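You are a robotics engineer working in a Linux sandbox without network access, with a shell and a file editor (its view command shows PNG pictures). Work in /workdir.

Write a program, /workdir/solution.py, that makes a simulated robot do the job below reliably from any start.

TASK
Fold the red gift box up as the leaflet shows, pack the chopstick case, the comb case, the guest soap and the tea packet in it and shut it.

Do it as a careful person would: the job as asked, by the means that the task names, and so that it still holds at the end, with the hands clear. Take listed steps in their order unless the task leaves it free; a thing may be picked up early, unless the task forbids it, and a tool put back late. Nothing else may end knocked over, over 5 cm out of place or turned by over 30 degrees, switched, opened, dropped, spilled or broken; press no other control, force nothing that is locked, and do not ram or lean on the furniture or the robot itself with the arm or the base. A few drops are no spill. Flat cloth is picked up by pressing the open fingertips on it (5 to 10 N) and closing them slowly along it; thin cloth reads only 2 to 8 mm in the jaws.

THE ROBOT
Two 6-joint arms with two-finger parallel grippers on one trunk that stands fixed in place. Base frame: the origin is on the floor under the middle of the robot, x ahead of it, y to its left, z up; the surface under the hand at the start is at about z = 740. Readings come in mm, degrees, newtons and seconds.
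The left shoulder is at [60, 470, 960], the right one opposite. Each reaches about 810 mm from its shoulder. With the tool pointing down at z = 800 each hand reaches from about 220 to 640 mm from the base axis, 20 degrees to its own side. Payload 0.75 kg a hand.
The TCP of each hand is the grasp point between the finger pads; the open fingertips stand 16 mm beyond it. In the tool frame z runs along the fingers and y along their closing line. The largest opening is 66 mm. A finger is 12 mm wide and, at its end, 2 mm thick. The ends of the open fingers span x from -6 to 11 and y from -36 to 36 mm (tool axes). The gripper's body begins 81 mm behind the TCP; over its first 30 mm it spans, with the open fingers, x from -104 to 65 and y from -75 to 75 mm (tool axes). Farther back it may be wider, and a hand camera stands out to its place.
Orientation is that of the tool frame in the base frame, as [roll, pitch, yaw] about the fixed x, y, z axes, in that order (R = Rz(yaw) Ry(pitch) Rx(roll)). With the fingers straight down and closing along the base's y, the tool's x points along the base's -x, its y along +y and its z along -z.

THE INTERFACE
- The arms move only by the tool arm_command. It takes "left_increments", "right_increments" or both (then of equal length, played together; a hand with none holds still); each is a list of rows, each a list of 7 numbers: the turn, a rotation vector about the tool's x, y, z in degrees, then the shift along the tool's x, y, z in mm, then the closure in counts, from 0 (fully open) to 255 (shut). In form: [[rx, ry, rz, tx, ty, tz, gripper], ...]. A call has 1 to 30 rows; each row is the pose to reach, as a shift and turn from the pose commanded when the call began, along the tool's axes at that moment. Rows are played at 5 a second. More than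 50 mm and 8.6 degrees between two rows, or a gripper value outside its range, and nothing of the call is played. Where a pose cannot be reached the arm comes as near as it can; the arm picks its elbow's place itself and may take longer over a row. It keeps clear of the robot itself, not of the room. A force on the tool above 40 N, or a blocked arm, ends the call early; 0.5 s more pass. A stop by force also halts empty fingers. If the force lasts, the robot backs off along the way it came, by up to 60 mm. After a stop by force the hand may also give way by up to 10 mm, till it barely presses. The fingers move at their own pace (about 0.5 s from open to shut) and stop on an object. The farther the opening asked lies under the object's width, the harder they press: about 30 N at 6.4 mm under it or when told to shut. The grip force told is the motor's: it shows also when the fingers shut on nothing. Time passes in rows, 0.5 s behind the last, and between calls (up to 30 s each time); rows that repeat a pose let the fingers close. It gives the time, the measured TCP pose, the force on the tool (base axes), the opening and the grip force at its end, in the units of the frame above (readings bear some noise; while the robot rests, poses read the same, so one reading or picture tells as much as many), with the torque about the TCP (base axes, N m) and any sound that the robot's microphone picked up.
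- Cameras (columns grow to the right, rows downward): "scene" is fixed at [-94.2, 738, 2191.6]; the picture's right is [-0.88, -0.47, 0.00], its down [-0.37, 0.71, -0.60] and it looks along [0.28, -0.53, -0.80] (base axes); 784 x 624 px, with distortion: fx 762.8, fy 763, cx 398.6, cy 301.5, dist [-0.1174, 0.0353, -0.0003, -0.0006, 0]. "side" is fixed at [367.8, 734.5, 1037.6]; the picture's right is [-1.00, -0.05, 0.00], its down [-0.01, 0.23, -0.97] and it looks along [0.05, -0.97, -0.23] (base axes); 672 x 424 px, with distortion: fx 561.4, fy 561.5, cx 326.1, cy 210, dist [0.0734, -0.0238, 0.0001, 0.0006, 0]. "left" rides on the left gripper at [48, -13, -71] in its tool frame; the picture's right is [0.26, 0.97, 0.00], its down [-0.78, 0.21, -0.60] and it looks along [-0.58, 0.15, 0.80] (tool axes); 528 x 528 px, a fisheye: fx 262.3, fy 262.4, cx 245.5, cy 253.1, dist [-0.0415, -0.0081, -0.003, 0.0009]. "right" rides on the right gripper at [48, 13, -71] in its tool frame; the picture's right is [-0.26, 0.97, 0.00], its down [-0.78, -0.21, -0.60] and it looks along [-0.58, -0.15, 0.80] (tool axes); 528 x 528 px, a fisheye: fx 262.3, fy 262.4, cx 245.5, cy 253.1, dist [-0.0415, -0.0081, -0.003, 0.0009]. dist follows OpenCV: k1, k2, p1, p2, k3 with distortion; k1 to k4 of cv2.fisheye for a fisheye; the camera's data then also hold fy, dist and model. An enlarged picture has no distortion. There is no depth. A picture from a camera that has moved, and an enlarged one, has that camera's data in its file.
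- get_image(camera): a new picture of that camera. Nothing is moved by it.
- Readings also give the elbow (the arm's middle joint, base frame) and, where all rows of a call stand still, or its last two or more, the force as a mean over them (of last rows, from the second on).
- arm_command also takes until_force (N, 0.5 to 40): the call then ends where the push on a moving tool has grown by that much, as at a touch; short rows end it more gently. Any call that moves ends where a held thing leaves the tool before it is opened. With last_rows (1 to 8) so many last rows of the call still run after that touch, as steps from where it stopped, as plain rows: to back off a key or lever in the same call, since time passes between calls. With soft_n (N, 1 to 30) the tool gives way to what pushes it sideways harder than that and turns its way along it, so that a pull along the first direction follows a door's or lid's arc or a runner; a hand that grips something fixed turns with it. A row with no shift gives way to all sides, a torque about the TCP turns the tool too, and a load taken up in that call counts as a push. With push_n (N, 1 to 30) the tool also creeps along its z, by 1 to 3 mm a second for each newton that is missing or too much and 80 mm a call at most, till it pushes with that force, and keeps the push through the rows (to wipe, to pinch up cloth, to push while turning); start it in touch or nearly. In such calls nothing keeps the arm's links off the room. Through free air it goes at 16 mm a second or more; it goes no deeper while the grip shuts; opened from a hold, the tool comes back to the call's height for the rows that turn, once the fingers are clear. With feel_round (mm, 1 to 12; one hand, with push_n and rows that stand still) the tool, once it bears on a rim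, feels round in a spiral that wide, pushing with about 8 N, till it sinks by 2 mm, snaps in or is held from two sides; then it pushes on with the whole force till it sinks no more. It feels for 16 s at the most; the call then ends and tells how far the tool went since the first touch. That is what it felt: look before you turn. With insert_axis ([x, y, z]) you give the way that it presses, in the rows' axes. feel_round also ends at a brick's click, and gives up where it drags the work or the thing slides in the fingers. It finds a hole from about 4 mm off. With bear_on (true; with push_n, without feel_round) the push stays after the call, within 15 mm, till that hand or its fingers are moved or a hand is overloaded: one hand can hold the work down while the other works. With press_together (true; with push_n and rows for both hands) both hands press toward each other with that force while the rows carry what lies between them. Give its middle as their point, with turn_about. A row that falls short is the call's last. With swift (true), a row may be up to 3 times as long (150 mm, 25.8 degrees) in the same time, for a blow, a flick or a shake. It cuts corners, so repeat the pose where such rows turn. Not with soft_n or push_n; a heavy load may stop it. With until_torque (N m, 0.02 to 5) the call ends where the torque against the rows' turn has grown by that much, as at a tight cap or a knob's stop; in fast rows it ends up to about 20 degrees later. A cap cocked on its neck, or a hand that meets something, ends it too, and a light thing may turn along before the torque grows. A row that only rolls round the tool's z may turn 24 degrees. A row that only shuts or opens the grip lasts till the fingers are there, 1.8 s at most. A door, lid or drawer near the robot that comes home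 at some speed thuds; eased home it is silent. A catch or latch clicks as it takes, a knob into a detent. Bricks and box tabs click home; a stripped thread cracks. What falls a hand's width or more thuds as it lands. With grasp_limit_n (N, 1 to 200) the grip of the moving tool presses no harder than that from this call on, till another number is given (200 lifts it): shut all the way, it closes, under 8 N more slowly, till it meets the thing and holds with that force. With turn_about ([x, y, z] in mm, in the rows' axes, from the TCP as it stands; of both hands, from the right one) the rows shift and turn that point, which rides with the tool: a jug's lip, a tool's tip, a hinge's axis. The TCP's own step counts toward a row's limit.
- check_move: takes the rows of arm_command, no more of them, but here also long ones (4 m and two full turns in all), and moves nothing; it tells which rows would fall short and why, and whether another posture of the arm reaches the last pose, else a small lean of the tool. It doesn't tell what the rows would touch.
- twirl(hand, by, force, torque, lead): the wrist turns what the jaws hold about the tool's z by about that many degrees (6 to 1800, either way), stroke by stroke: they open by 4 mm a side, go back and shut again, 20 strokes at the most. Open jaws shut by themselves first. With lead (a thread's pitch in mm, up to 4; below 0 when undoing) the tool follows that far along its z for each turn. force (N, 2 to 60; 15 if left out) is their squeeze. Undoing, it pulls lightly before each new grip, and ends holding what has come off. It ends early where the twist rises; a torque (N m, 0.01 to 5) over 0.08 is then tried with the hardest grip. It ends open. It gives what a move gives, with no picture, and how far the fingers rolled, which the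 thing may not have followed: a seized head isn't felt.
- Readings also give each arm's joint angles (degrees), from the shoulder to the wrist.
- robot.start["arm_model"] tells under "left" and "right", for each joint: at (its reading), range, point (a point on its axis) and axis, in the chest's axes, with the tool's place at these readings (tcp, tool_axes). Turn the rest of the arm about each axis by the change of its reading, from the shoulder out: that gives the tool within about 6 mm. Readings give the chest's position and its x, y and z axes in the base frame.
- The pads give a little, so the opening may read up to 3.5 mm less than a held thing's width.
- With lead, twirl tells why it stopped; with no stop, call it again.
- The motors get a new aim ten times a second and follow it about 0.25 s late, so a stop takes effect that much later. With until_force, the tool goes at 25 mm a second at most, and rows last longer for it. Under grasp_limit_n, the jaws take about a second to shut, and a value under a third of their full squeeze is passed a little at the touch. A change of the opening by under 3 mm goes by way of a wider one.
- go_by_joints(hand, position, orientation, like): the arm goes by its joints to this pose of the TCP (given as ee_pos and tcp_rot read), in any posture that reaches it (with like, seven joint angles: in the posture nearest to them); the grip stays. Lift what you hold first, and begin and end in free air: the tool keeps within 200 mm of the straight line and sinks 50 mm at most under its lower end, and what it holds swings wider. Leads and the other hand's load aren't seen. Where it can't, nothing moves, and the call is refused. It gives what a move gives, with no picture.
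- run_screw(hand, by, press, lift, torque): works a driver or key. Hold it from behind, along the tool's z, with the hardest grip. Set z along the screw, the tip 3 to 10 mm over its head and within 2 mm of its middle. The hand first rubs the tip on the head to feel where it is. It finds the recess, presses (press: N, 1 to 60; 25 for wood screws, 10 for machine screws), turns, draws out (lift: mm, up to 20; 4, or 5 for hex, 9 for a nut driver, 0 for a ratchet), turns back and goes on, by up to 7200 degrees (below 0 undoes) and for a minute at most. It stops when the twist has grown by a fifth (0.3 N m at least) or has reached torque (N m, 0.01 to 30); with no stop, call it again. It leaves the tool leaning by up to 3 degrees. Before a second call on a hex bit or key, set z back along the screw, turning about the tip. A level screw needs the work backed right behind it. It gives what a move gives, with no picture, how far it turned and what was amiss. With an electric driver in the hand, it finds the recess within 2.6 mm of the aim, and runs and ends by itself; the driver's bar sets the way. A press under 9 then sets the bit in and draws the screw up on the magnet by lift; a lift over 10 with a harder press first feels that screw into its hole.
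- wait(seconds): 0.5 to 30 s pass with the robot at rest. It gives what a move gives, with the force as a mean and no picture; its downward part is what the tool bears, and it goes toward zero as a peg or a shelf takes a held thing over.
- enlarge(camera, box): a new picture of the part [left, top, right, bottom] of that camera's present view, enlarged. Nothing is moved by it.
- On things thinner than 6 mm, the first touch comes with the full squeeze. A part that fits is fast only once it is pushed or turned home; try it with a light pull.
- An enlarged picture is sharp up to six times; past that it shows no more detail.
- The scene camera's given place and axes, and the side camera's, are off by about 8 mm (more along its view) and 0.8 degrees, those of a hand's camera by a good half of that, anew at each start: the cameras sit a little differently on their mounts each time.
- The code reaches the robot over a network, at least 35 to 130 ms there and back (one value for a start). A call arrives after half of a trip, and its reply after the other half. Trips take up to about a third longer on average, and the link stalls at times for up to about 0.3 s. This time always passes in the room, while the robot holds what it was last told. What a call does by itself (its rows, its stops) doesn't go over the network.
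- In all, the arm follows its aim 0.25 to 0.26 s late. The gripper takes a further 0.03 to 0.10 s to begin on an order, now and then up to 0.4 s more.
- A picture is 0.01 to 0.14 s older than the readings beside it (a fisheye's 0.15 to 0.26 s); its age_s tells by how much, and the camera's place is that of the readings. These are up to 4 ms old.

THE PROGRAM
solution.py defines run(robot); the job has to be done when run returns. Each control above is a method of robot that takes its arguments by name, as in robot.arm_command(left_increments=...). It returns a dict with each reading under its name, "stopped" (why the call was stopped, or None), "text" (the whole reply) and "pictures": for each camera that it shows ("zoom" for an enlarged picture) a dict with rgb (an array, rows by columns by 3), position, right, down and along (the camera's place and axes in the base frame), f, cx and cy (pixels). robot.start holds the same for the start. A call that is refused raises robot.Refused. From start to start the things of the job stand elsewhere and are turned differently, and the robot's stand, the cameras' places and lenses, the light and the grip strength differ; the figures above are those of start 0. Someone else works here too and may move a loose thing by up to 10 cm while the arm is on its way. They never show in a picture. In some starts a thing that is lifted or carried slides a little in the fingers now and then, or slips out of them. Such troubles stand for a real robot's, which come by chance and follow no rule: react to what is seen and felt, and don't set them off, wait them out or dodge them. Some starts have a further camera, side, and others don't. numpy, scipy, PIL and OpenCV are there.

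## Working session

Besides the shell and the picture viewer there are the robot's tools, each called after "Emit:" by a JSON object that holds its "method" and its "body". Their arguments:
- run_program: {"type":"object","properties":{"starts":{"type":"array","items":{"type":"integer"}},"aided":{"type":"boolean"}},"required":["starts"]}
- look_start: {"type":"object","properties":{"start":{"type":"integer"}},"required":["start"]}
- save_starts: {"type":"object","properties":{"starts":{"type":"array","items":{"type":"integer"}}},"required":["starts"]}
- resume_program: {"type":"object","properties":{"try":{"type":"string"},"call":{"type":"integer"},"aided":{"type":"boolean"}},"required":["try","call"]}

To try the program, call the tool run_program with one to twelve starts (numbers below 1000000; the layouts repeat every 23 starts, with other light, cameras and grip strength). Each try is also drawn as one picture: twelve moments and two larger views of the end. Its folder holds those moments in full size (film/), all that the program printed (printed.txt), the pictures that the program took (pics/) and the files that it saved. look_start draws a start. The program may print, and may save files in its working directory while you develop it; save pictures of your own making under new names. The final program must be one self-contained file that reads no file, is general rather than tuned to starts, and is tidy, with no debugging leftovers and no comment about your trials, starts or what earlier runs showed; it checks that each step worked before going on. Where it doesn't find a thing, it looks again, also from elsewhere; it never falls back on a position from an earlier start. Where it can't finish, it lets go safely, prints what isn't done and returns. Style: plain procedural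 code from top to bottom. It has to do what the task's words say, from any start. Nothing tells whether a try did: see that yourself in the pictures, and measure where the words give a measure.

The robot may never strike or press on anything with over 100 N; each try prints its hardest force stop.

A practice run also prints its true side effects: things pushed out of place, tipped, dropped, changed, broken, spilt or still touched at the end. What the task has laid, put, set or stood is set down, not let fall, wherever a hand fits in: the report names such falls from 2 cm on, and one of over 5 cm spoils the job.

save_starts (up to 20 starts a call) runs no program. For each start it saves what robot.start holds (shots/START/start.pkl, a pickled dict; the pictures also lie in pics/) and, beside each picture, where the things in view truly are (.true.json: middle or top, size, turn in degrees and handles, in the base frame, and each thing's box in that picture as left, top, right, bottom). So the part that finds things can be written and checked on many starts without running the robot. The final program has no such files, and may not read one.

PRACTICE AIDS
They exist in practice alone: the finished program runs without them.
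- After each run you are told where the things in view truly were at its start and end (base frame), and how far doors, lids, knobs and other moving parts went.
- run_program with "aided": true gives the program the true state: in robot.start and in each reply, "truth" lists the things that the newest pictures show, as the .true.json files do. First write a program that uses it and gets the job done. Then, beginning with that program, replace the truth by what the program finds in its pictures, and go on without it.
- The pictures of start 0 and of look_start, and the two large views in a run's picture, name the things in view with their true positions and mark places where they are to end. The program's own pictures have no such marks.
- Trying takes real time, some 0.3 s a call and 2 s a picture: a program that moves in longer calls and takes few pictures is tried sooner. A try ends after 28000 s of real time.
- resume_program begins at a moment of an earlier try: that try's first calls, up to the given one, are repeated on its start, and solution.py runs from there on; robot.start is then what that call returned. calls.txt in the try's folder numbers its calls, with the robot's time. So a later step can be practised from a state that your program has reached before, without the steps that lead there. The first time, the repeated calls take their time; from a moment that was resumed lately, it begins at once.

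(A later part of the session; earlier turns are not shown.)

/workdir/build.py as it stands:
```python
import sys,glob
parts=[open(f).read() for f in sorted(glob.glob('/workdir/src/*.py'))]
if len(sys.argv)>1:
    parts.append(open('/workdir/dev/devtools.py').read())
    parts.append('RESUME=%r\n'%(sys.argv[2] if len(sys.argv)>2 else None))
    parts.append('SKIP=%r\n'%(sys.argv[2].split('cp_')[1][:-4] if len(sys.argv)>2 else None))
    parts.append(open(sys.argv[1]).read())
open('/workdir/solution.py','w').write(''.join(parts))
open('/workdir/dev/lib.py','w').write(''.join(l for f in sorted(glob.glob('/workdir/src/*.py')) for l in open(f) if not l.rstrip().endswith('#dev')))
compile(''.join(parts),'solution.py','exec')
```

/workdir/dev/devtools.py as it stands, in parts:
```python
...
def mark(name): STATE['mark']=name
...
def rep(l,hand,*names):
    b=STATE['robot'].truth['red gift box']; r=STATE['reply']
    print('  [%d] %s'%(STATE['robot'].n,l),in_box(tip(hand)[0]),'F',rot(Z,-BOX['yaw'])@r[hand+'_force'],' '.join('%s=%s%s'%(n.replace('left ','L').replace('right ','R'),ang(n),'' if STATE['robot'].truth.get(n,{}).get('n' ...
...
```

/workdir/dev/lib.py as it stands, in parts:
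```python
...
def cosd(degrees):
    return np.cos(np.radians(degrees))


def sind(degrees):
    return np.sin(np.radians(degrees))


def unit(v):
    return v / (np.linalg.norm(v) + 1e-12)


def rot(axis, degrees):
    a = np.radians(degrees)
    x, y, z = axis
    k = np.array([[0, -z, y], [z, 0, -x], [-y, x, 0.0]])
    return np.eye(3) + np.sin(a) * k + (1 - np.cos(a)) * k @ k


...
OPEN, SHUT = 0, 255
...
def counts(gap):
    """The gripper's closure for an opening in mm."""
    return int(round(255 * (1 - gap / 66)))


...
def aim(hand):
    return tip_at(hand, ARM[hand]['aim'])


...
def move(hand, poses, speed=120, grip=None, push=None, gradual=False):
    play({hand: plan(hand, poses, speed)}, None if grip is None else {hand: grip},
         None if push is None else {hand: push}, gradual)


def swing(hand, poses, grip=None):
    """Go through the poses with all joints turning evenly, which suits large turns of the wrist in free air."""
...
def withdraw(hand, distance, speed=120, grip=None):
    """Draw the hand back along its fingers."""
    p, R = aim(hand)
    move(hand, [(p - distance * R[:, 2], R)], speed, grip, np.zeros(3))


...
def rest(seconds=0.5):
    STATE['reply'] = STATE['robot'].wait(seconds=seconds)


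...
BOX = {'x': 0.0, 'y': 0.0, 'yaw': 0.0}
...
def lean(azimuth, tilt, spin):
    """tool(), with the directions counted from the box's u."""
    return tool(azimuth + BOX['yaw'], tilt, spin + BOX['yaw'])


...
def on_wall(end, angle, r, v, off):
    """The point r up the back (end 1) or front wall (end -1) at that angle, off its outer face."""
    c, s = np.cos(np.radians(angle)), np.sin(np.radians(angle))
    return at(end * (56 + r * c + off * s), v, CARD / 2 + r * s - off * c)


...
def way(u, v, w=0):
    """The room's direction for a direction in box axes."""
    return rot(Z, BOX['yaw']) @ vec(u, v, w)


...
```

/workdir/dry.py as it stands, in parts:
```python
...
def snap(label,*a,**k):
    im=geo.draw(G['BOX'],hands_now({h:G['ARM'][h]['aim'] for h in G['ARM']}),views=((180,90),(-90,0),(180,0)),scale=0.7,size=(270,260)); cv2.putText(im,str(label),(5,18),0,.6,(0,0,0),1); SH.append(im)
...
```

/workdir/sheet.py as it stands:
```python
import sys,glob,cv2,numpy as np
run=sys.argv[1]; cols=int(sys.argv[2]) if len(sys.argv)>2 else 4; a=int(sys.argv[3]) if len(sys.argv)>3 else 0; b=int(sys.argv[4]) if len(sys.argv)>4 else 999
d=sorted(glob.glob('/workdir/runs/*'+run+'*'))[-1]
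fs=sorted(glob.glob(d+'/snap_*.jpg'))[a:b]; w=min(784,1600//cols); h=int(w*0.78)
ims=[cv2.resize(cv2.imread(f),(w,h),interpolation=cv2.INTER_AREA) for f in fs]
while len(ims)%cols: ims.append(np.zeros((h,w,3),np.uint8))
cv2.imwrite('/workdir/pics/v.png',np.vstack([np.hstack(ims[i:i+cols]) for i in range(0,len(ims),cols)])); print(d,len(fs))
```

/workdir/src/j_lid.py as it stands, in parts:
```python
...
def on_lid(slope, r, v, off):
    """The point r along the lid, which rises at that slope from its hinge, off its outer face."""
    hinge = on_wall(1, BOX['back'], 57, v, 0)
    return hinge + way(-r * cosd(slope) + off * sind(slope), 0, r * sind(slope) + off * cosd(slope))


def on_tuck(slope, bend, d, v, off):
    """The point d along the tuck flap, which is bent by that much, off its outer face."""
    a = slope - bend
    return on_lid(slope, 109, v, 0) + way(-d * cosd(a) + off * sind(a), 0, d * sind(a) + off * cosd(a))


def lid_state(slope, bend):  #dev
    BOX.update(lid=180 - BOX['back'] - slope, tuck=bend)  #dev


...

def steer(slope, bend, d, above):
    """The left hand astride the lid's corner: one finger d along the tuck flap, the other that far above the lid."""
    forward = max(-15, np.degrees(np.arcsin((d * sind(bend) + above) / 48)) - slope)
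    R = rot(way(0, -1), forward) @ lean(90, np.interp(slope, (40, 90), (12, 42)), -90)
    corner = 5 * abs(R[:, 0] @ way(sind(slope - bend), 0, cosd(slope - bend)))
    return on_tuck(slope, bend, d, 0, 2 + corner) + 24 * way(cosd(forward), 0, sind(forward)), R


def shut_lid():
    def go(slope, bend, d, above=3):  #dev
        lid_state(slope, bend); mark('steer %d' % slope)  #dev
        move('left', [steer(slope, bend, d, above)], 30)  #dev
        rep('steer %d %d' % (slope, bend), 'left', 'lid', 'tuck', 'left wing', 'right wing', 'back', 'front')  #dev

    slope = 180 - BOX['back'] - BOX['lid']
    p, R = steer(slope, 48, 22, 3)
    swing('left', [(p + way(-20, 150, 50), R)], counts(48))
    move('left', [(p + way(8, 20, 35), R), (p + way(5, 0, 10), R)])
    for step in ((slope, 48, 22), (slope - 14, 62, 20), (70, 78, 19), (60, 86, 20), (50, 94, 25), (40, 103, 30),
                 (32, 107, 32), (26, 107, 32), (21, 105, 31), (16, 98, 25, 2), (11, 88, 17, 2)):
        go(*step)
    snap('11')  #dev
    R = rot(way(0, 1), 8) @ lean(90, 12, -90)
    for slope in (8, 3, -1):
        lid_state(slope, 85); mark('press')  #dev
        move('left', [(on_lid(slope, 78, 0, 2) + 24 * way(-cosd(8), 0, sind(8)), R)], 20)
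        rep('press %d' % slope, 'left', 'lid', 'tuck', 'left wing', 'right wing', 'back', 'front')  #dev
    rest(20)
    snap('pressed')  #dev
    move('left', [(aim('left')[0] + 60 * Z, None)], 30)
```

Emit:
{"method": "resume_program", "body": {"try": "052_start9", "call": 407, "aided": true}}

```text
start 9: the program ran to its end; ended at 929 s after 35 calls; force stops 0; side effects: none; picture: runs/055_start9/film.png
truly, at the start (base frame, mm): red gift box middle [362.0, -110.0, 741.0], turned -92.0 degrees; chopstick case middle [322.0, 215.0, 748.0], turned -45.0 degrees; red gift box inside top [366.0, -110.0, 742.0], turned -92.0 degrees; comb case middle [309.0, -510.0, 748.0], turned -144.0 degrees; guest soap middle [538.0, 106.0, 749.0], turned 88.0 degrees; tea packet middle [552.0, -375.0, 749.0], turned 98.0 degrees; red gift box right inner wall middle [357.0, -300.0, 741.0], turned to 0.0 degrees (shut 90.0, open 0.0); red gift box right wall top middle [358.0, -270.0, 741.0], turned to 0.0 degrees (shut 90.0, open 0.0); red gift box left front ear middle [283.0, 15.0, 741.0], turned to -0.0 degrees (shut 90.0, open 0.0); red gift box right outer wall middle [359.0, -239.0, 741.0], turned to 0.0 degrees (shut 90.0, open 0.0); red gift box left outer wall middle [366.0, 20.0, 741.0], turned to 0.0 degrees (shut 90.0, open 0.0); red gift box left wall top middle [367.0, 51.0, 741.0], turned to 0.0 degrees (shut 90.0, open 0.0); red gift box right back ear middle [442.0, -235.0, 741.0], turned to 0.0 degrees (shut 90.0, open 0.0); red gift box left inner wall middle [367.0, 81.0, 741.0], turned to 0.0 degrees (shut 90.0, open 0.0); red gift box right front ear middle [276.0, -230.0, 741.0], turned to -0.0 degrees (shut 90.0, open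 0.0); red gift box front wall middle [278.0, -107.0, 741.0], turned to 0.0 degrees (shut 90.0, open 0.0)
truly, at the end (base frame, mm): red gift box middle [355.0, -39.0, 741.0], turned -84.0 degrees; chopstick case middle [342.0, -38.0, 768.0], turned 95.0 degrees; comb case middle [353.0, -37.0, 750.0], turned -175.0 degrees; guest soap middle [370.0, 13.0, 751.0], turned -6.0 degrees; tea packet middle [363.0, -92.0, 751.0], turned -172.0 degrees; red gift box left lid wing middle [347.0, 54.0, 814.0], turned to 89.9 degrees (shut 90.0, open 0.0); red gift box left wall top middle [345.0, 60.0, 798.0], turned to 91.1 degrees (shut 90.0, open 0.0); red gift box right lid wing middle [366.0, -130.0, 814.0], turned to 92.3 degrees (shut 90.0, open 0.0); red gift box right wall top middle [365.0, -137.0, 798.0], turned to 90.5 degrees (shut 90.0, open 0.0); red gift box right front ear middle [331.0, -140.0, 770.0], turned to 89.5 degrees (shut 90.0, open 0.0); red gift box left front ear middle [311.0, 56.0, 770.0], turned to 89.5 degrees (shut 90.0, open 0.0); red gift box left outer wall middle [344.0, 62.0, 770.0], turned to 89.5 degrees (shut 90.0, open 0.0); red gift box right outer wall middle [365.0, -139.0, 770.0], turned to 89.5 degrees (shut 90.0, open 0.0); red gift box left inner wall middle [345.0, 57.0, 770.0], turned to 88.9 degrees (shut 90.0, open 0.0); red gift box right inner wall middle [364.0, -134.0, 770.0], turned to 89.1 degrees (shut 90.0, open 0.0); red gift box left back ear middle [378.0, 63.0, 770.0], turned to 89.5 degrees (shut 90.0, open 0.0)
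truly, parts that move: red gift box right inner wall turns from 90 (shut) to 0 (open) degrees: 0 at the start, 0 to 89.4 on the way, 89.1 at the end; red gift box right wall top turns from 90 (shut) to 0 (open) degrees: 0 at the start, 0 to 90.7 on the way, 90.5 at the end; red gift box left front ear turns from 90 (shut) to 0 (open) degrees: -0 at the start, -0 to 89.6 on the way, 89.5 at the end; red gift box right outer wall turns from 90 (shut) to 0 (open) degrees: 0 at the start, 0 to 89.5 on the way, 89.5 at the end; red gift box left outer wall turns from 90 (shut) to 0 (open) degrees: 0 at the start, 0 to 90 on the way, 89.5 at the end; red gift box left wall top turns from 90 (shut) to 0 (open) degrees: 0 at the start, 0 to 91.3 on the way, 91.1 at the end; red gift box right back ear turns from 90 (shut) to 0 (open) degrees: 0 at the start, 0 to 89.5 on the way, 89.5 at the end; red gift box left inner wall turns from 90 (shut) to 0 (open) degrees: 0 at the start, 0 to 89.2 on the way, 88.9 at the end
 tuck=86.1 Lwing=89.9 Rwing=92.4 back=85.6 front=85.4 [350.0, -41.0, 741.0] 5.0 0 gap 47.7
  [422] steer 26 107 [-23.6  -2.5  83.4] F [  3.8 -15.   -2.8] lid=71.7 tuck=80.9 Lwing=89.9 Rwing=92.4 back=85.6 front=85.4 [355.0, -39.0, 741.0] 6.0 0 gap 47.5
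  [423] steer 21 105 [-26.4  -4.1  79.7] F [-0.9 -1.6  4.5] lid=73.7 tuck=79.6 Lwing=89.9 Rwing=92.4 back=85.6 front=85.4 [355.0, -40.0, 741.0] 6.0 0 gap 47.6
  [424] steer 16 98 [-30.3  -1.6  73.5] F [-3.5 11.6  1.8] lid=79.9 tuck=64.6 Lwing=89.9 Rwing=92.4 back=85.6 front=85.4 [355.0, -39.0, 741.0] 6.0 0 gap 47.7
  [425] steer 11 88 [-30.2  -0.3  70.2] F [-4.2 11.8  2.6] lid=83.5 tuck=55.0 Lwing=89.9 Rwing=92.4 back=85.6 front=85.4 [355.0, -39.0, 741.0] 6.0 0 gap 47.5
[426 835s] 11 | ([355.0, -39.0, 741.0], 6.0, 0) back=86 front=85 Lbackear=90? Lfrontear=90 Linner=89 Louter=90? Ltop=91 Lwing=90 lid=84 Rbackear=90? Rfrontear=90 Rinner=89? Router=90? Rtop=91 Rwing=92 tuck=55
  [427] press 8 [-36.3   0.7  75.6] F [-6.9 12.8  0.7] lid=86.0 tuck=54.6 Lwing=89.9 Rwing=92.3 back=85.6 front=85.4 [355.0, -39.0, 741.0] 6.0 0 gap 47.5
  [428] press 3 [-36.5  -1.8  71.4] F [-0.8  2.7  4.1] lid=88.9 tuck=41.9 Lwing=89.9 Rwing=92.3 back=85.6 front=85.4 [355.0, -39.0, 741.0] 6.0 0 gap 47.5
  [429] press -1 [-36.7  -2.4  69. ] F [0.5 0.9 7.5] lid=90.5 tuck=31.3 Lwing=89.9 Rwing=92.3 back=85.6 front=85.4 [355.0, -39.0, 741.0] 6.0 0 gap 47.2
[431 860s] pressed | ([355.0, -39.0, 741.0], 6.0, 0) back=86 front=85 Lbackear=90? Lfrontear=90 Linner=89? Louter=90? Ltop=91 Lwing=90 lid=92 Rbackear=90? Rfrontear=90 Rinner=89 Router=90? Rtop=90 Rwing=92 tuck=20
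[433 863s] free | ([355.0, -39.0, 741.0], 6.0, 0) back=86 front=85 Lbackear=90? Lfrontear=90 Linner=89 Louter=90? Ltop=91 Lwing=90 lid=63 Rbackear=90? Rfrontear=90 Rinner=89? Router=90? Rtop=90 Rwing=92 tuck=38
  [437] after [-40.2 221.  152.3] F [ 3.2 -3.5 -2.7] lid=62.9? tuck=38.1? Lwing=89.9 Rwing=92.3 back=86.0? front=85.3? [355.0, -39.0, 741.0] 6.0 0 gap 47.3
  [439] after [-40.1 220.8 153.5] F [ 1.7 -1.4 -1.3] lid=62.9? tuck=38.1? Lwing=89.9 Rwing=92.3 back=86.0? front=85.3? [355.0, -39.0, 741.0] 6.0 0 gap 47.3
  [441] after [-39.9 220.8 154.2] F [ 0.  -0.9 -1.3] lid=62.9? tuck=38.1? Lwing=89.9 Rwing=92.3 back=86.0? front=85.3? [355.0, -39.0, 741.0] 6.0 0 gap 47.3
[442 928s] end | ([355.0, -39.0, 741.0], 6.0, 0) back=86? front=85? Lbackear=90 Lfrontear=90 Linner=89 Louter=90 Ltop=91 Lwing=90 lid=63? Rbackear=90? Rfrontear=90 Rinner=89 Router=90 Rtop=90 Rwing=92 tuck=38?
```

```bash
cd /workdir && cat runs/055_start9/printed.txt | cut -c1-200 | head -12; python3 sheet.py 055 2
```

```text
  [415] steer 96 48 [ 87.1  -0.4 180.9] F [ 11.3 -10.9  -0.4] lid=-1.4 tuck=49.6 Lwing=89.9 Rwing=92.4 back=85.3 front=85.4? [343.0, -41.0, 741.0] 4.0 0 gap 47.2
  [416] steer 82 62 [ 58.1   0.6 170.7] F [ 11.5 -12.7  -1.7] lid=12.6 tuck=57.2 Lwing=89.9 Rwing=92.4 back=85.3 front=85.4? [343.0, -41.0, 741.0] 4.0 0 gap 47.2
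  [417] steer 70 78 [ 31.7   1.1 158.3] F [-4.2  8.4  1.8] lid=23.9 tuck=71.4 Lwing=89.9 Rwing=92.4 back=85.5 front=85.4 [343.0, -41.0, 741.0] 4.0 0 gap 47.5
  [418] steer 60 86 [ 12.    0.1 143.8] F [-4.5  6.5  2.4] lid=35.3 tuck=75.3 Lwing=89.9 Rwing=92.4 back=85.5 front=85.4 [343.0, -41.0, 741.0] 4.0 0 gap 47.5
  [419] steer 50 94 [ -9.1  -1.4 122.5] F [-8.1 13.   1.4] lid=47.3 tuck=79.7 Lwing=89.9 Rwing=92.4 back=85.6 front=85.4 [343.0, -42.0, 741.0] 4.0 0 gap 48.0
  [420] steer 40 103 [-17.2  -2.9 104.6] F [  5.9 -16.1  -0.6] lid=57.9 tuck=84.2 Lwing=89.9 Rwing=92.4 back=85.6 front=85.4 [350.0, -41.0, 741.0] 5.0 0 gap 47.7
  [421] steer 32 107 [-22.8  -3.5  91.5] F [  4.4 -15.8  -1.3] lid=66.0 tuck=86.1 Lwing=89.9 Rwing=92.4 back=85.6 front=85.4 [350.0, -41.0, 741.0] 5.0 0 gap 47.7
  [422] steer 26 107 [-23.6  -2.5  83.4] F [  3.8 -15.   -2.8] lid=71.7 tuck=80.9 Lwing=89.9 Rwing=92.4 back=85.6 front=85.4 [355.0, -39.0, 741.0] 6.0 0 gap 47.5
  [423] steer 21 105 [-26.4  -4.1  79.7] F [-0.9 -1.6  4.5] lid=73.7 tuck=79.6 Lwing=89.9 Rwing=92.4 back=85.6 front=85.4 [355.0, -40.0, 741.0] 6.0 0 gap 47.6
  [424] steer 16 98 [-30.3  -1.6  73.5] F [-3.5 11.6  1.8] lid=79.9 tuck=64.6 Lwing=89.9 Rwing=92.4 back=85.6 front=85.4 [355.0, -39.0, 741.0] 6.0 0 gap 47.7
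  [425] steer 11 88 [-30.2  -0.3  70.2] F [-4.2 11.8  2.6] lid=83.5 tuck=55.0 Lwing=89.9 Rwing=92.4 back=85.6 front=85.4 [355.0, -39.0, 741.0] 6.0 0 gap 47.5
[426 835s] 11 | ([355.0, -39.0, 741.0], 6.0, 0) back=86 front=85 Lbackear=90? Lfrontear=90 Linner=89 Louter=90? Ltop=91 Lwing=90 lid=84 Rbackear=90? Rfrontear=90 Rinner=89? Router=90? Rtop=91 Rwing=92
/workdir/runs/055_start9 4
```

View /workdir/pics/v.png

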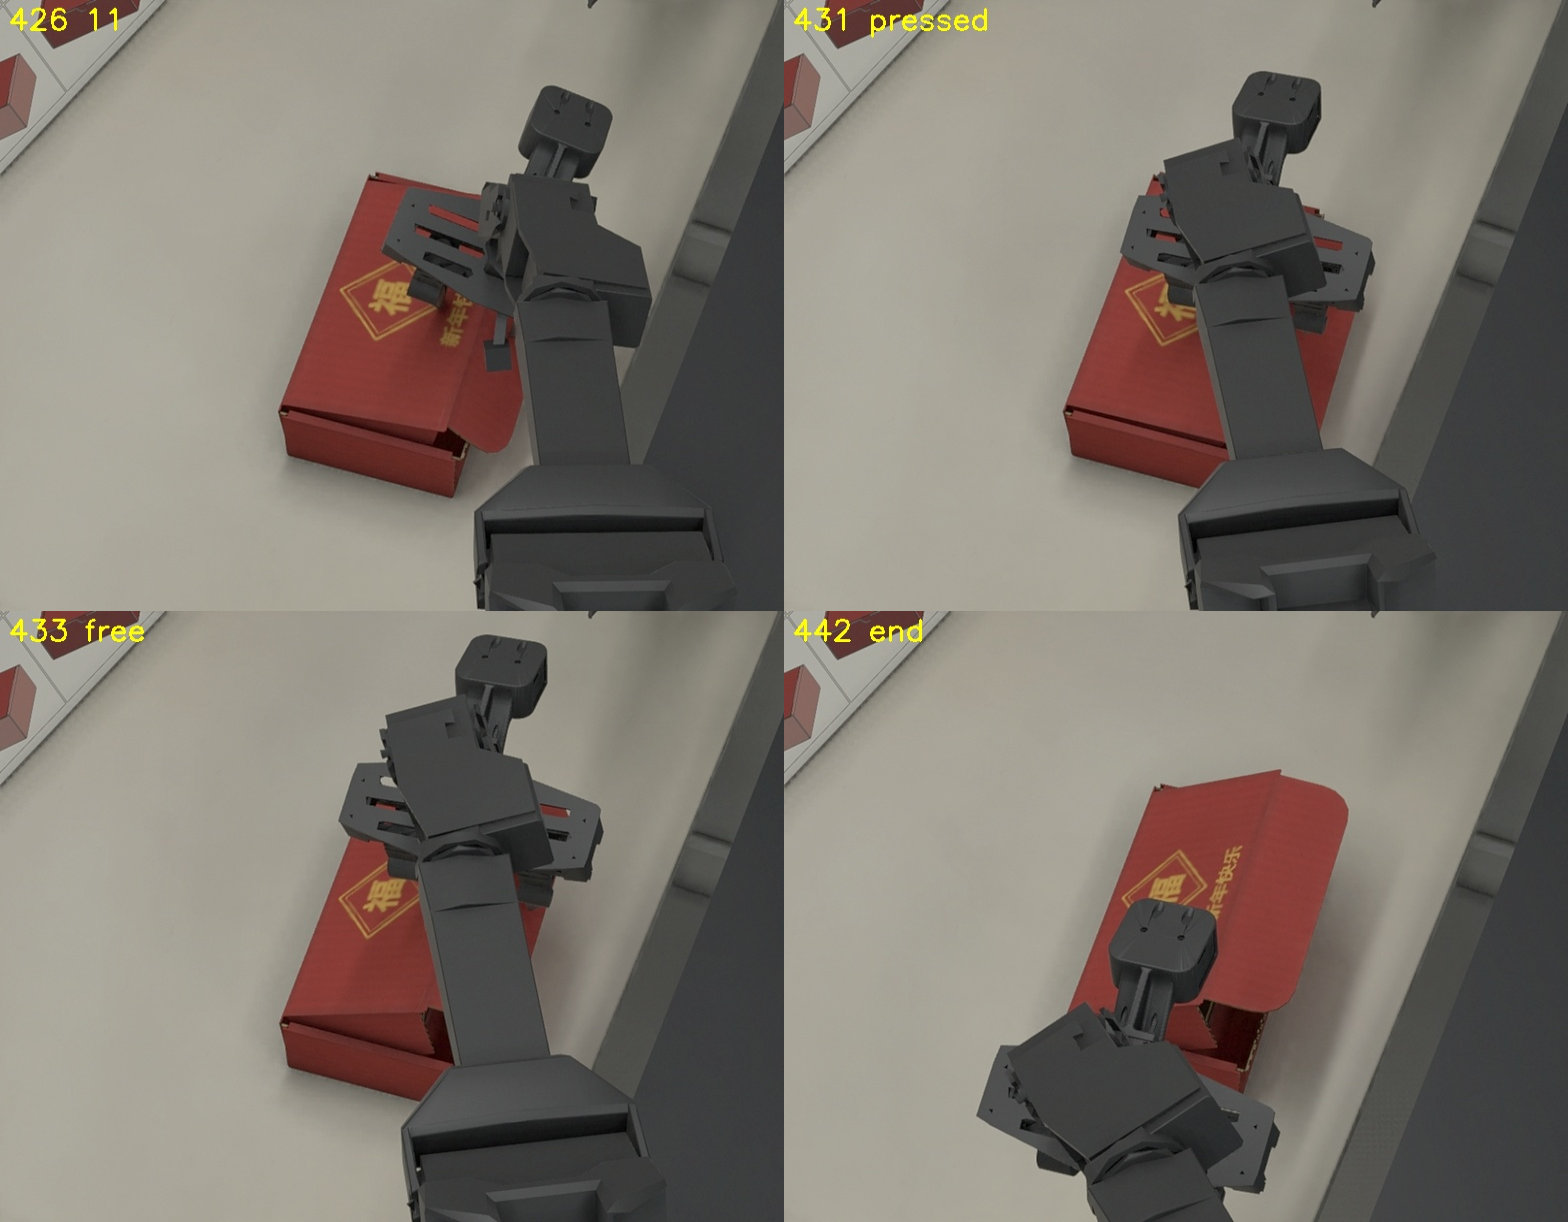

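```bash
cd /workdir && python3 - <<'E'
s=open('src/j_lid.py').read()
s=s.replace("def shut_lid():",'''def back_the_box():
    """Set the right fingertips behind the back wall, so that the box cannot slide away."""
    wrist = unit(way(0.47, -0.6, 0.66))
    across = unit(np.cross(way(1, 0), wrist))
    R = np.stack([np.cross(across, -wrist), across, -wrist], 1)
    if R[:, 0] @ way(1, 0) > 0:
        R = R @ rot(Z, 180)
    p = on_wall(1, BOX['back'], 32, -5, 4)
    swing('right', [(p + way(40, -160, 60), R)], counts(40))
    move('right', [(p + way(18, -30, 15), R)])
    move('right', [(p, R)], 25, push=way(-3, 0))


def shut_lid():''')
s=s.replace("move('left', [steer(slope, bend, d, above)], 30)","move('left', [steer(slope, bend, d, above)], 30, push=(bend > 50) * 3.5 * way(cosd(slope), 0, -sind(slope)))")
s=s.replace("""(60, 86, 20), (50, 94, 25), (40, 103, 30),
                 (32, 107, 32), (26, 107, 32), (21, 105, 31), (16, 98, 25, 2), (11, 88, 17, 2)):
        go(*step)
""","""(60, 84, 20)):
        go(*step)
    back_the_box()
    rep('backed','right')  #dev
    for step in ((50, 96, 26), (40, 108, 32), (32, 114, 34), (26, 114, 34), (21, 110, 32), (16, 104, 25, 2), (11, 94, 17, 2)):
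        go(*step)
""")
s=s.replace("24 * way(-cosd(8), 0, sind(8)), R)], 20)","24 * way(-cosd(8), 0, sind(8)), R)], 20, push=-2 * Z)")
s=s.replace("    move('left', [(aim('left')[0] + 60 * Z, None)], 30)\n","    move('left', [(aim('left')[0] + 60 * Z, None)], 30, push=0 * Z)\n    withdraw('right', 60)\n")
open('src/j_lid.py','w').write(s)
E
python3 build.py dev/y1.py /workdir/runs/052_start9/cp_close.pkl && python3 dry.py 9 f 2>&1 | tail -30
```

```text
dry ok, time 128
close Lfish/leftwing:1
steer 97 Lfm/tuck:0
steer 83 Lfm/tuck:1
steer 70 Lfm/tuck:1
steer 60 Lfm/tuck:1 Rfp/back:-2 Rfp/lid:-2 Rfm/table:16 Rfm/back:-0  !! right SH 62
steer 50 Lfm/tuck:1 Lfp/lid:1
steer 40 Lfm/tuck:1 Lfp/lid:1
steer 32 Lfm/tuck:1 Lfp/lid:1
steer 26 Lfp/lid:1 Lfm/tuck:0
steer 21 Lfp/lid:1 Lfm/tuck:-0
steer 16 Lfp/lid:-0 Lfm/tuck:-0
steer 11 Lfp/lid:0 Lfm/tuck:-0
press Lfp/lid:-0 Lfm/tuck:2  !! right SH 61
```

Emit:
{"method": "resume_program", "body": {"try": "052_start9", "call": 407, "aided": true}}

```text
start 9: the program ran to its end; ended at 940 s after 39 calls; force stops 0; side effects: none; picture: runs/056_start9/film.png
truly, at the start (base frame, mm): red gift box middle [362.0, -110.0, 741.0], turned -92.0 degrees; chopstick case middle [322.0, 215.0, 748.0], turned -45.0 degrees; red gift box inside top [366.0, -110.0, 742.0], turned -92.0 degrees; comb case middle [309.0, -510.0, 748.0], turned -144.0 degrees; guest soap middle [538.0, 106.0, 749.0], turned 88.0 degrees; tea packet middle [552.0, -375.0, 749.0], turned 98.0 degrees; red gift box right inner wall middle [357.0, -300.0, 741.0], turned to 0.0 degrees (shut 90.0, open 0.0); red gift box right wall top middle [358.0, -270.0, 741.0], turned to 0.0 degrees (shut 90.0, open 0.0); red gift box left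 front ear middle [283.0, 15.0, 741.0], turned to -0.0 degrees (shut 90.0, open 0.0); red gift box right outer wall middle [359.0, -239.0, 741.0], turned to 0.0 degrees (shut 90.0, open 0.0); red gift box left outer wall middle [366.0, 20.0, 741.0], turned to 0.0 degrees (shut 90.0, open 0.0); red gift box left wall top middle [367.0, 51.0, 741.0], turned to 0.0 degrees (shut 90.0, open 0.0); red gift box right back ear middle [442.0, -235.0, 741.0], turned to 0.0 degrees (shut 90.0, open 0.0); red gift box left inner wall middle [367.0, 81.0, 741.0], turned to 0.0 degrees (shut 90.0, open 0.0); red gift box right front ear middle [276.0, -230.0, 741.0], turned to -0.0 degrees (shut 90.0, open 0.0); red gift box front wall middle [278.0, -107.0, 741.0], turned to 0.0 degrees (shut 90.0, open 0.0)
truly, at the end (base frame, mm): red gift box middle [337.0, -40.0, 741.0], turned -87.0 degrees; chopstick case middle [325.0, -39.0, 768.0], turned 93.0 degrees; comb case middle [336.0, -38.0, 750.0], turned -177.0 degrees; guest soap middle [355.0, 11.0, 751.0], turned -8.0 degrees; tea packet middle [344.0, -93.0, 751.0], turned -174.0 degrees; red gift box left lid wing middle [334.0, 53.0, 813.0], turned to 89.9 degrees (shut 90.0, open 0.0); red gift box left wall top middle [331.0, 59.0, 798.0], turned to 91.1 degrees (shut 90.0, open 0.0); red gift box right lid wing middle [345.0, -131.0, 813.0], turned to 92.3 degrees (shut 90.0, open 0.0); red gift box right wall top middle [343.0, -139.0, 798.0], turned to 90.5 degrees (shut 90.0, open 0.0); red gift box left front ear middle [298.0, 56.0, 770.0], turned to 89.5 degrees (shut 90.0, open 0.0); red gift box left outer wall middle [331.0, 61.0, 770.0], turned to 89.5 degrees (shut 90.0, open 0.0); red gift box left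 inner wall middle [332.0, 56.0, 770.0], turned to 88.9 degrees (shut 90.0, open 0.0); red gift box right outer wall middle [344.0, -141.0, 770.0], turned to 89.5 degrees (shut 90.0, open 0.0); red gift box right inner wall middle [343.0, -136.0, 770.0], turned to 89.1 degrees (shut 90.0, open 0.0); red gift box left back ear middle [365.0, 61.0, 770.0], turned to 89.5 degrees (shut 90.0, open 0.0); red gift box right back ear middle [377.0, -136.0, 770.0], turned to 89.5 degrees (shut 90.0, open 0.0)
truly, parts that move: red gift box right inner wall turns from 90 (shut) to 0 (open) degrees: 0 at the start, 0 to 89.4 on the way, 89.1 at the end; red gift box right wall top turns from 90 (shut) to 0 (open) degrees: 0 at the start, 0 to 90.7 on the way, 90.5 at the end; red gift box left front ear turns from 90 (shut) to 0 (open) degrees: -0 at the start, -0 to 89.6 on the way, 89.5 at the end; red gift box right outer wall turns from 90 (shut) to 0 (open) degrees: 0 at the start, 0 to 89.5 on the way, 89.5 at the end; red gift box left outer wall turns from 90 (shut) to 0 (open) degrees: 0 at the start, 0 to 90 on the way, 89.5 at the end; red gift box left wall top turns from 90 (shut) to 0 (open) degrees: 0 at the start, 0 to 91.3 on the way, 91.1 at the end; red gift box right back ear turns from 90 (shut) to 0 (open) degrees: 0 at the start, 0 to 89.5 on the way, 89.5 at the end; red gift box left inner wall turns from 90 (shut) to 0 (open) degrees: 0 at the start, 0 to 89.2 on the way, 88.9 at the end
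.6 Lwing=89.9 Rwing=92.4 back=85.4 front=85.3 [343.0, -42.0, 741.0] 4.0 0 gap 47.7
  [425] steer 26 114 [-29.6  -5.7  81.2] F [  0.4 -13.9  -0.5] lid=84.4 tuck=61.8 Lwing=89.9 Rwing=92.4 back=85.4 front=85.3 [343.0, -42.0, 741.0] 4.0 0 gap 47.7
  [426] steer 21 110 [-31.9  -6.6  77.9] F [-3.  -3.   5.4] lid=87.3 tuck=50.8 Lwing=89.9? Rwing=92.4 back=85.4 front=85.4 [344.0, -42.0, 741.0] 4.0 0 gap 47.8
  [427] steer 16 104 [-31.8  -4.4  74.4] F [-5.2 10.7  4.1] lid=88.1 tuck=47.0 Lwing=89.9? Rwing=92.4 back=85.4 front=85.4 [344.0, -42.0, 741.0] 4.0 0 gap 47.5
  [428] steer 11 94 [-31.1  -4.6  72.5] F [-5.3 10.   3.5] lid=88.2 tuck=46.1 Lwing=89.9? Rwing=92.4 back=85.4 front=85.4 [344.0, -42.0, 741.0] 4.0 0 gap 47.7
[429 843s] 11 | ([344.0, -42.0, 741.0], 4.0, 0) back=85 front=85 Lbackear=90? Lfrontear=90? Linner=89? Louter=90? Ltop=91 Lwing=90? lid=88 Rbackear=90 Rfrontear=90 Rinner=89 Router=90? Rtop=91 Rwing=92 tuck=46
  [430] press 8 [-38.8   2.2  74.4] F [-5.  12.8  2. ] lid=85.5 tuck=47.1 Lwing=89.9 Rwing=92.4 back=85.4 front=85.4 [338.0, -40.0, 741.0] 4.0 0 gap 47.7
  [431] press 3 [-39.   -0.4  70.6] F [ 0.8 -1.   4.8] lid=88.6 tuck=44.1 Lwing=89.9 Rwing=92.4 back=85.5 front=85.4 [338.0, -40.0, 741.0] 4.0 0 gap 47.5
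  [432] press -1 [-39.1  -1.1  66.4] F [-4.3 11.3  7.2] lid=91.8 tuck=22.3 Lwing=89.9 Rwing=92.4 back=85.5 front=85.4 [338.0, -40.0, 741.0] 4.0 0 gap 47.5
[434 868s] pressed | ([338.0, -40.0, 741.0], 4.0, 0) back=86 front=85 Lbackear=90? Lfrontear=90? Linner=89? Louter=90? Ltop=91 Lwing=90 lid=93 Rbackear=90 Rfrontear=90 Rinner=89 Router=90? Rtop=90 Rwing=92 tuck=12
[437 873s] free | ([337.0, -40.0, 741.0], 3.0, 0) back=86 front=85 Lbackear=90? Lfrontear=90? Linner=89? Louter=90? Ltop=91 Lwing=90 lid=61 Rbackear=90 Rfrontear=90? Rinner=89 Router=90 Rtop=90 Rwing=92 tuck=33
  [441] after [-36.6 218.8 150.5] F [ 2.4 -3.4 -1.2] lid=58.8? tuck=32.9? Lwing=89.9 Rwing=92.3 back=85.7? front=85.3? [337.0, -40.0, 741.0] 3.0 0 gap 47.5
  [443] after [-36.5 218.9 151.4] F [ 1.7 -2.3 -1.1] lid=58.8? tuck=32.9? Lwing=89.9 Rwing=92.3 back=85.7? front=85.3? [337.0, -40.0, 741.0] 3.0 0 gap 47.5
  [445] after [-36.6 218.7 152. ] F [ 0.5 -1.9 -0.9] lid=58.8? tuck=32.9? Lwing=89.9 Rwing=92.3 back=85.7? front=85.3? [337.0, -40.0, 741.0] 3.0 0 gap 47.5
[446 940s] end | ([337.0, -40.0, 741.0], 3.0, 0) back=86? front=85? Lbackear=90 Lfrontear=90 Linner=89 Louter=90 Ltop=91 Lwing=90 lid=59? Rbackear=90? Rfrontear=90 Rinner=89 Router=90 Rtop=90 Rwing=92 tuck=33?
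```

```bash
cd /workdir && cat runs/056_start9/printed.txt | cut -c1-200 | head -12; python3 sheet.py 056 2
```

```text
  [415] steer 96 48 [ 86.7  -0.5 179.3] F [ 12.1 -11.8  -1. ] lid=-1.4 tuck=49.6 Lwing=89.9 Rwing=92.4 back=85.3 front=85.4? [343.0, -41.0, 741.0] 4.0 0 gap 47.2
  [416] steer 82 62 [ 58.1   1.9 167.4] F [  9.  -10.1  -1.4] lid=13.6 tuck=63.4 Lwing=89.9 Rwing=92.4 back=85.3 front=85.4? [343.0, -41.0, 741.0] 4.0 0 gap 47.2
  [417] steer 70 78 [ 29.3   1.4 154.7] F [-7.3 11.2  1.5] lid=28.6 tuck=68.1 Lwing=89.9 Rwing=92.4 back=85.3 front=85.4 [343.0, -41.0, 741.0] 4.0 0 gap 47.5
  [418] steer 60 84 [ 11.1   0.6 141. ] F [-6.8  9.2  2.4] lid=39.6 tuck=70.9 Lwing=89.9 Rwing=92.4 back=85.3 front=85.4 [343.0, -41.0, 741.0] 4.0 0 gap 47.9
  [421] backed [67.6 -9.2 36.5] F [-2.  -2.5  3. ]  [343.0, -42.0, 741.0] 4.0 0 gap 39.8
  [422] steer 50 96 [ -9.   -0.9 119.6] F [-9.  12.7  1.7] lid=54.5 tuck=72.6 Lwing=89.9 Rwing=92.4 back=85.4 front=85.4 [343.0, -42.0, 741.0] 4.0 0 gap 48.0
  [423] steer 40 108 [-20.7  -5.3 100.7] F [  3.7 -16.4   0.7] lid=70.4 tuck=72.8 Lwing=89.9 Rwing=92.4 back=85.4 front=85.4 [343.0, -42.0, 741.0] 4.0 0 gap 48.1
  [424] steer 32 114 [-26.6  -5.5  86.5] F [  1.6 -14.2  -1.6] lid=79.9 tuck=72.6 Lwing=89.9 Rwing=92.4 back=85.4 front=85.3 [343.0, -42.0, 741.0] 4.0 0 gap 47.7
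  [425] steer 26 114 [-29.6  -5.7  81.2] F [  0.4 -13.9  -0.5] lid=84.4 tuck=61.8 Lwing=89.9 Rwing=92.4 back=85.4 front=85.3 [343.0, -42.0, 741.0] 4.0 0 gap 47.7
  [426] steer 21 110 [-31.9  -6.6  77.9] F [-3.  -3.   5.4] lid=87.3 tuck=50.8 Lwing=89.9? Rwing=92.4 back=85.4 front=85.4 [344.0, -42.0, 741.0] 4.0 0 gap 47.8
  [427] steer 16 104 [-31.8  -4.4  74.4] F [-5.2 10.7  4.1] lid=88.1 tuck=47.0 Lwing=89.9? Rwing=92.4 back=85.4 front=85.4 [344.0, -42.0, 741.0] 4.0 0 gap 47.5
  [428] steer 11 94 [-31.1  -4.6  72.5] F [-5.3 10.   3.5] lid=88.2 tuck=46.1 Lwing=89.9? Rwing=92.4 back=85.4 front=85.4 [344.0, -42.0, 741.0] 4.0 0 gap 47.7
/workdir/runs/056_start9 4
```

View /workdir/pics/v.png

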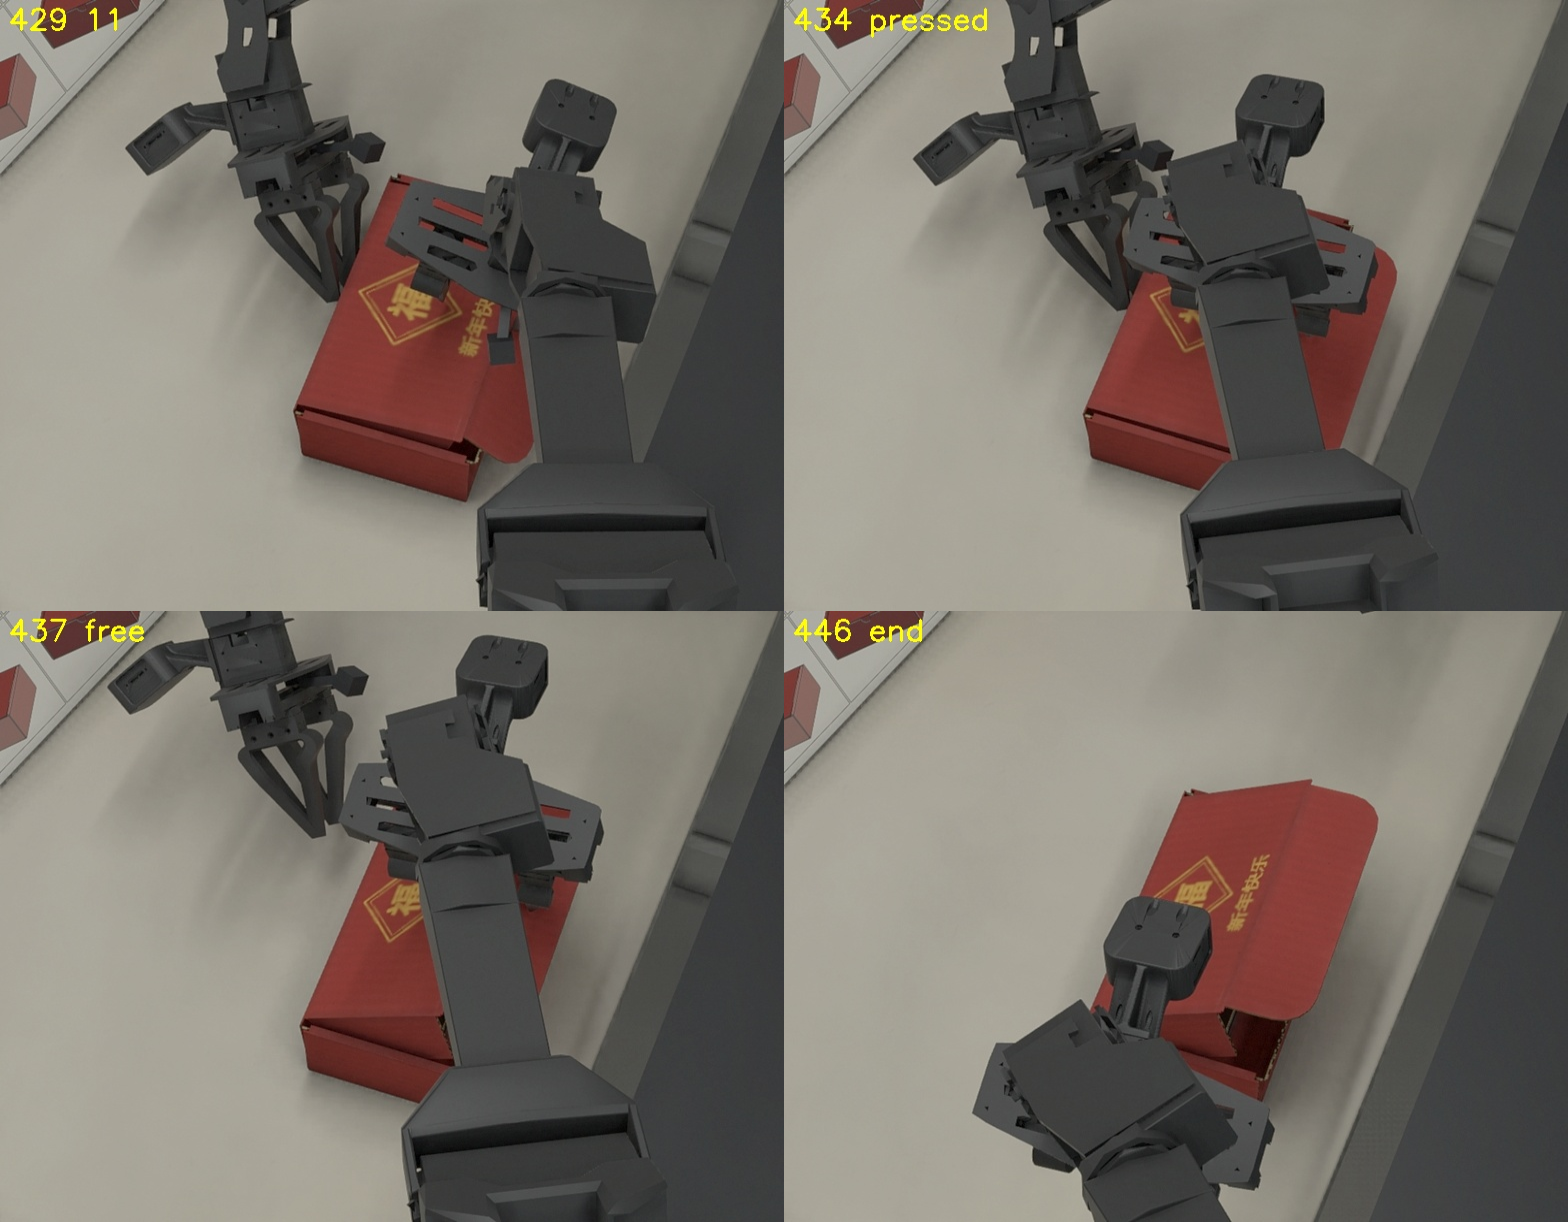

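```bash
cd /workdir && python3 - <<'E'
s=open('src/j_lid.py').read()
a=s.index("def steer("); b=s.index("def back_the_box")
s=s[:a]+'''def steer(slope, bend, d, gap):
    """The left hand astride the lid's corner: one fingertip d along the tuck flap, the other on the lid."""
    forward = np.degrees(np.arcsin((d * sind(bend) + 4 * cosd(bend) + 2) / gap)) - slope
    R = rot(way(0, -1), forward) @ lean(90, np.interp(slope, (35, 85), (12, 60)), -90)
    corner = 5 * abs(R[:, 0] @ way(sind(slope - bend), 0, cosd(slope - bend)))
    return on_tuck(slope, bend, d, 0, 1.5 + corner) + gap / 2 * way(cosd(forward), 0, sind(forward)), R


'''+s[b:]
a=s.index("def shut_lid(")
s=s[:a]+'''def shut_lid():
    def go(slope, bend, d, gap):  #dev
        lid_state(slope, bend); mark('steer %d' % slope)  #dev
        move('left', [steer(slope, bend, d, gap)], 30, counts(gap), (bend > 50) * way(2.5 * cosd(slope), 0, -1 - 2 * sind(slope)), True)  #dev
        rep('steer %d %d' % (slope, bend), 'left', 'lid', 'tuck', 'left wing', 'right wing', 'back', 'front')  #dev

    slope = 180 - BOX['back'] - BOX['lid']
    p, R = steer(slope, 46, 38, 66)
    swing('left', [(p + way(10, 150, 30), R)], OPEN)
    move('left', [(p + way(12, 30, 14), R), (p + way(8, 0, 8), R)])
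    for step in ((slope, 46, 38, 66), (slope - 12, 58, 38, 66), (74, 74, 38, 66), (66, 90, 38, 62), (60, 102, 38, 58)):
        go(*step)
    back_the_box()
    rep('backed','right')  #dev
    for step in ((50, 110, 38, 58), (40, 113, 38, 58), (30, 113, 38, 58), (21, 112, 37, 58), (16, 104, 30, 58), (10, 88, 14, 58)):
        go(*step)
    snap('11')  #dev
    for slope, r, lift in ((7, 50, 5), (4, 42, 3), (-1, 42, 0)):
        lid_state(slope, 85); mark('press')  #dev
        R = rot(way(0, 1), slope + lift) @ lean(90, 12, -90)
        move('left', [(on_lid(slope, r, 0, 2) + 29 * way(-cosd(slope + lift), 0, sind(slope + lift)), R)], 20, push=-3 * Z)
        rep('press %d' % slope, 'left', 'lid', 'tuck', 'left wing', 'right wing', 'back', 'front')  #dev
    rest(20)
    snap('pressed')  #dev
    move('left', [(aim('left')[0] + 60 * Z, None)], 30, push=0 * Z)
    withdraw('right', 60)
'''
open('src/j_lid.py','w').write(s)
E
python3 build.py dev/y1.py /workdir/runs/052_start9/cp_close.pkl && python3 dry.py 9 f 2>&1 | tail -30
```

```text
dry ok, time 130
close Lfish/leftwing:1
steer 97 Lfp/lid:4 Lfm/tuck:1
steer 85 Lfish/lid:2 Lfp/lid:3 Lfm/tuck:1 Lfish/tuck:4
steer 74 Lfish/lid:2 Lfp/lid:1 Lfm/tuck:1 Lfish/leftwing:5
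steer 66 Lfp/lid:-1 Lfm/tuck:1 Lfish/lid:3 Lfish/leftwing:5
steer 60 Lfp/lid:-2 Lfm/tuck:1 Lfish/lid:4 Rfp/back:-2 Rfp/lid:-2 Rfm/table:16 Rfm/back:-0  !! right SH 62
steer 50 Lfm/tuck:1 Lfp/lid:-3
steer 40 Lfp/lid:-2 Lfm/lid:5 Lfm/tuck:1
steer 30 Lfp/lid:-2 Lfm/lid:3 Lfm/tuck:-1
steer 21 Lfp/lid:-2 Lfm/lid:4 Lfm/tuck:-1
steer 16 Lfp/lid:-1 Lfm/tuck:1
steer 10 Lfp/lid:0 Lfm/tuck:-3
press Lfm/lid:0 Lfm/tuck:0 Lfp/lid:0 Lrail/Rrail:12 Lfp/Rfp:18  !! right SH 61
```

```bash
cd /workdir && python3 - <<'E'
s=open('src/j_lid.py').read()
s=s.replace("(d * sind(bend) + 4 * cosd(bend) + 2)","(d * sind(bend) - 4 * cosd(bend) + 2.5)")
s=s.replace("(35, 85), (12, 60)","(35, 85), (12, 52)").replace("on_tuck(slope, bend, d, 0, 1.5 + corner)","on_tuck(slope, bend, d, 8, 1.5 + corner)")
s=s.replace("on_lid(slope, r, 0, 2) + 29","on_lid(slope, r, 8, 2) + 29")
open('src/j_lid.py','w').write(s)
E
python3 build.py dev/y1.py /workdir/runs/052_start9/cp_close.pkl && python3 dry.py 9 f 2>&1 | tail -30
```

```text
dry ok, time 130
close Lfish/leftwing:1 Lrail/board:19
steer 97 Lfp/lid:-1 Lfm/tuck:1
steer 85 Lfp/lid:-1 Lfm/tuck:1
steer 74 Lfp/lid:-1 Lfm/tuck:1
steer 66 Lfp/lid:-0 Lfm/tuck:1
steer 60 Lfp/lid:2 Lfm/tuck:1 Rfp/back:-2 Rfp/lid:-2 Rfm/table:16 Rfm/back:-0  !! right SH 62
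steer 50 Lfm/tuck:1 Lfp/lid:1
steer 40 Lfm/tuck:1 Lfp/lid:2
steer 30 Lfm/tuck:-1 Lfp/lid:5
steer 21 Lfm/tuck:-1 Lfp/lid:2
steer 16 Lfp/lid:1 Lfm/tuck:1
steer 10 Lfm/tuck:-3 Lfp/lid:1
press Lfp/lid:0 Lfm/lid:0 Lfm/tuck:0 Lrail/Rrail:16  !! right SH 61
```

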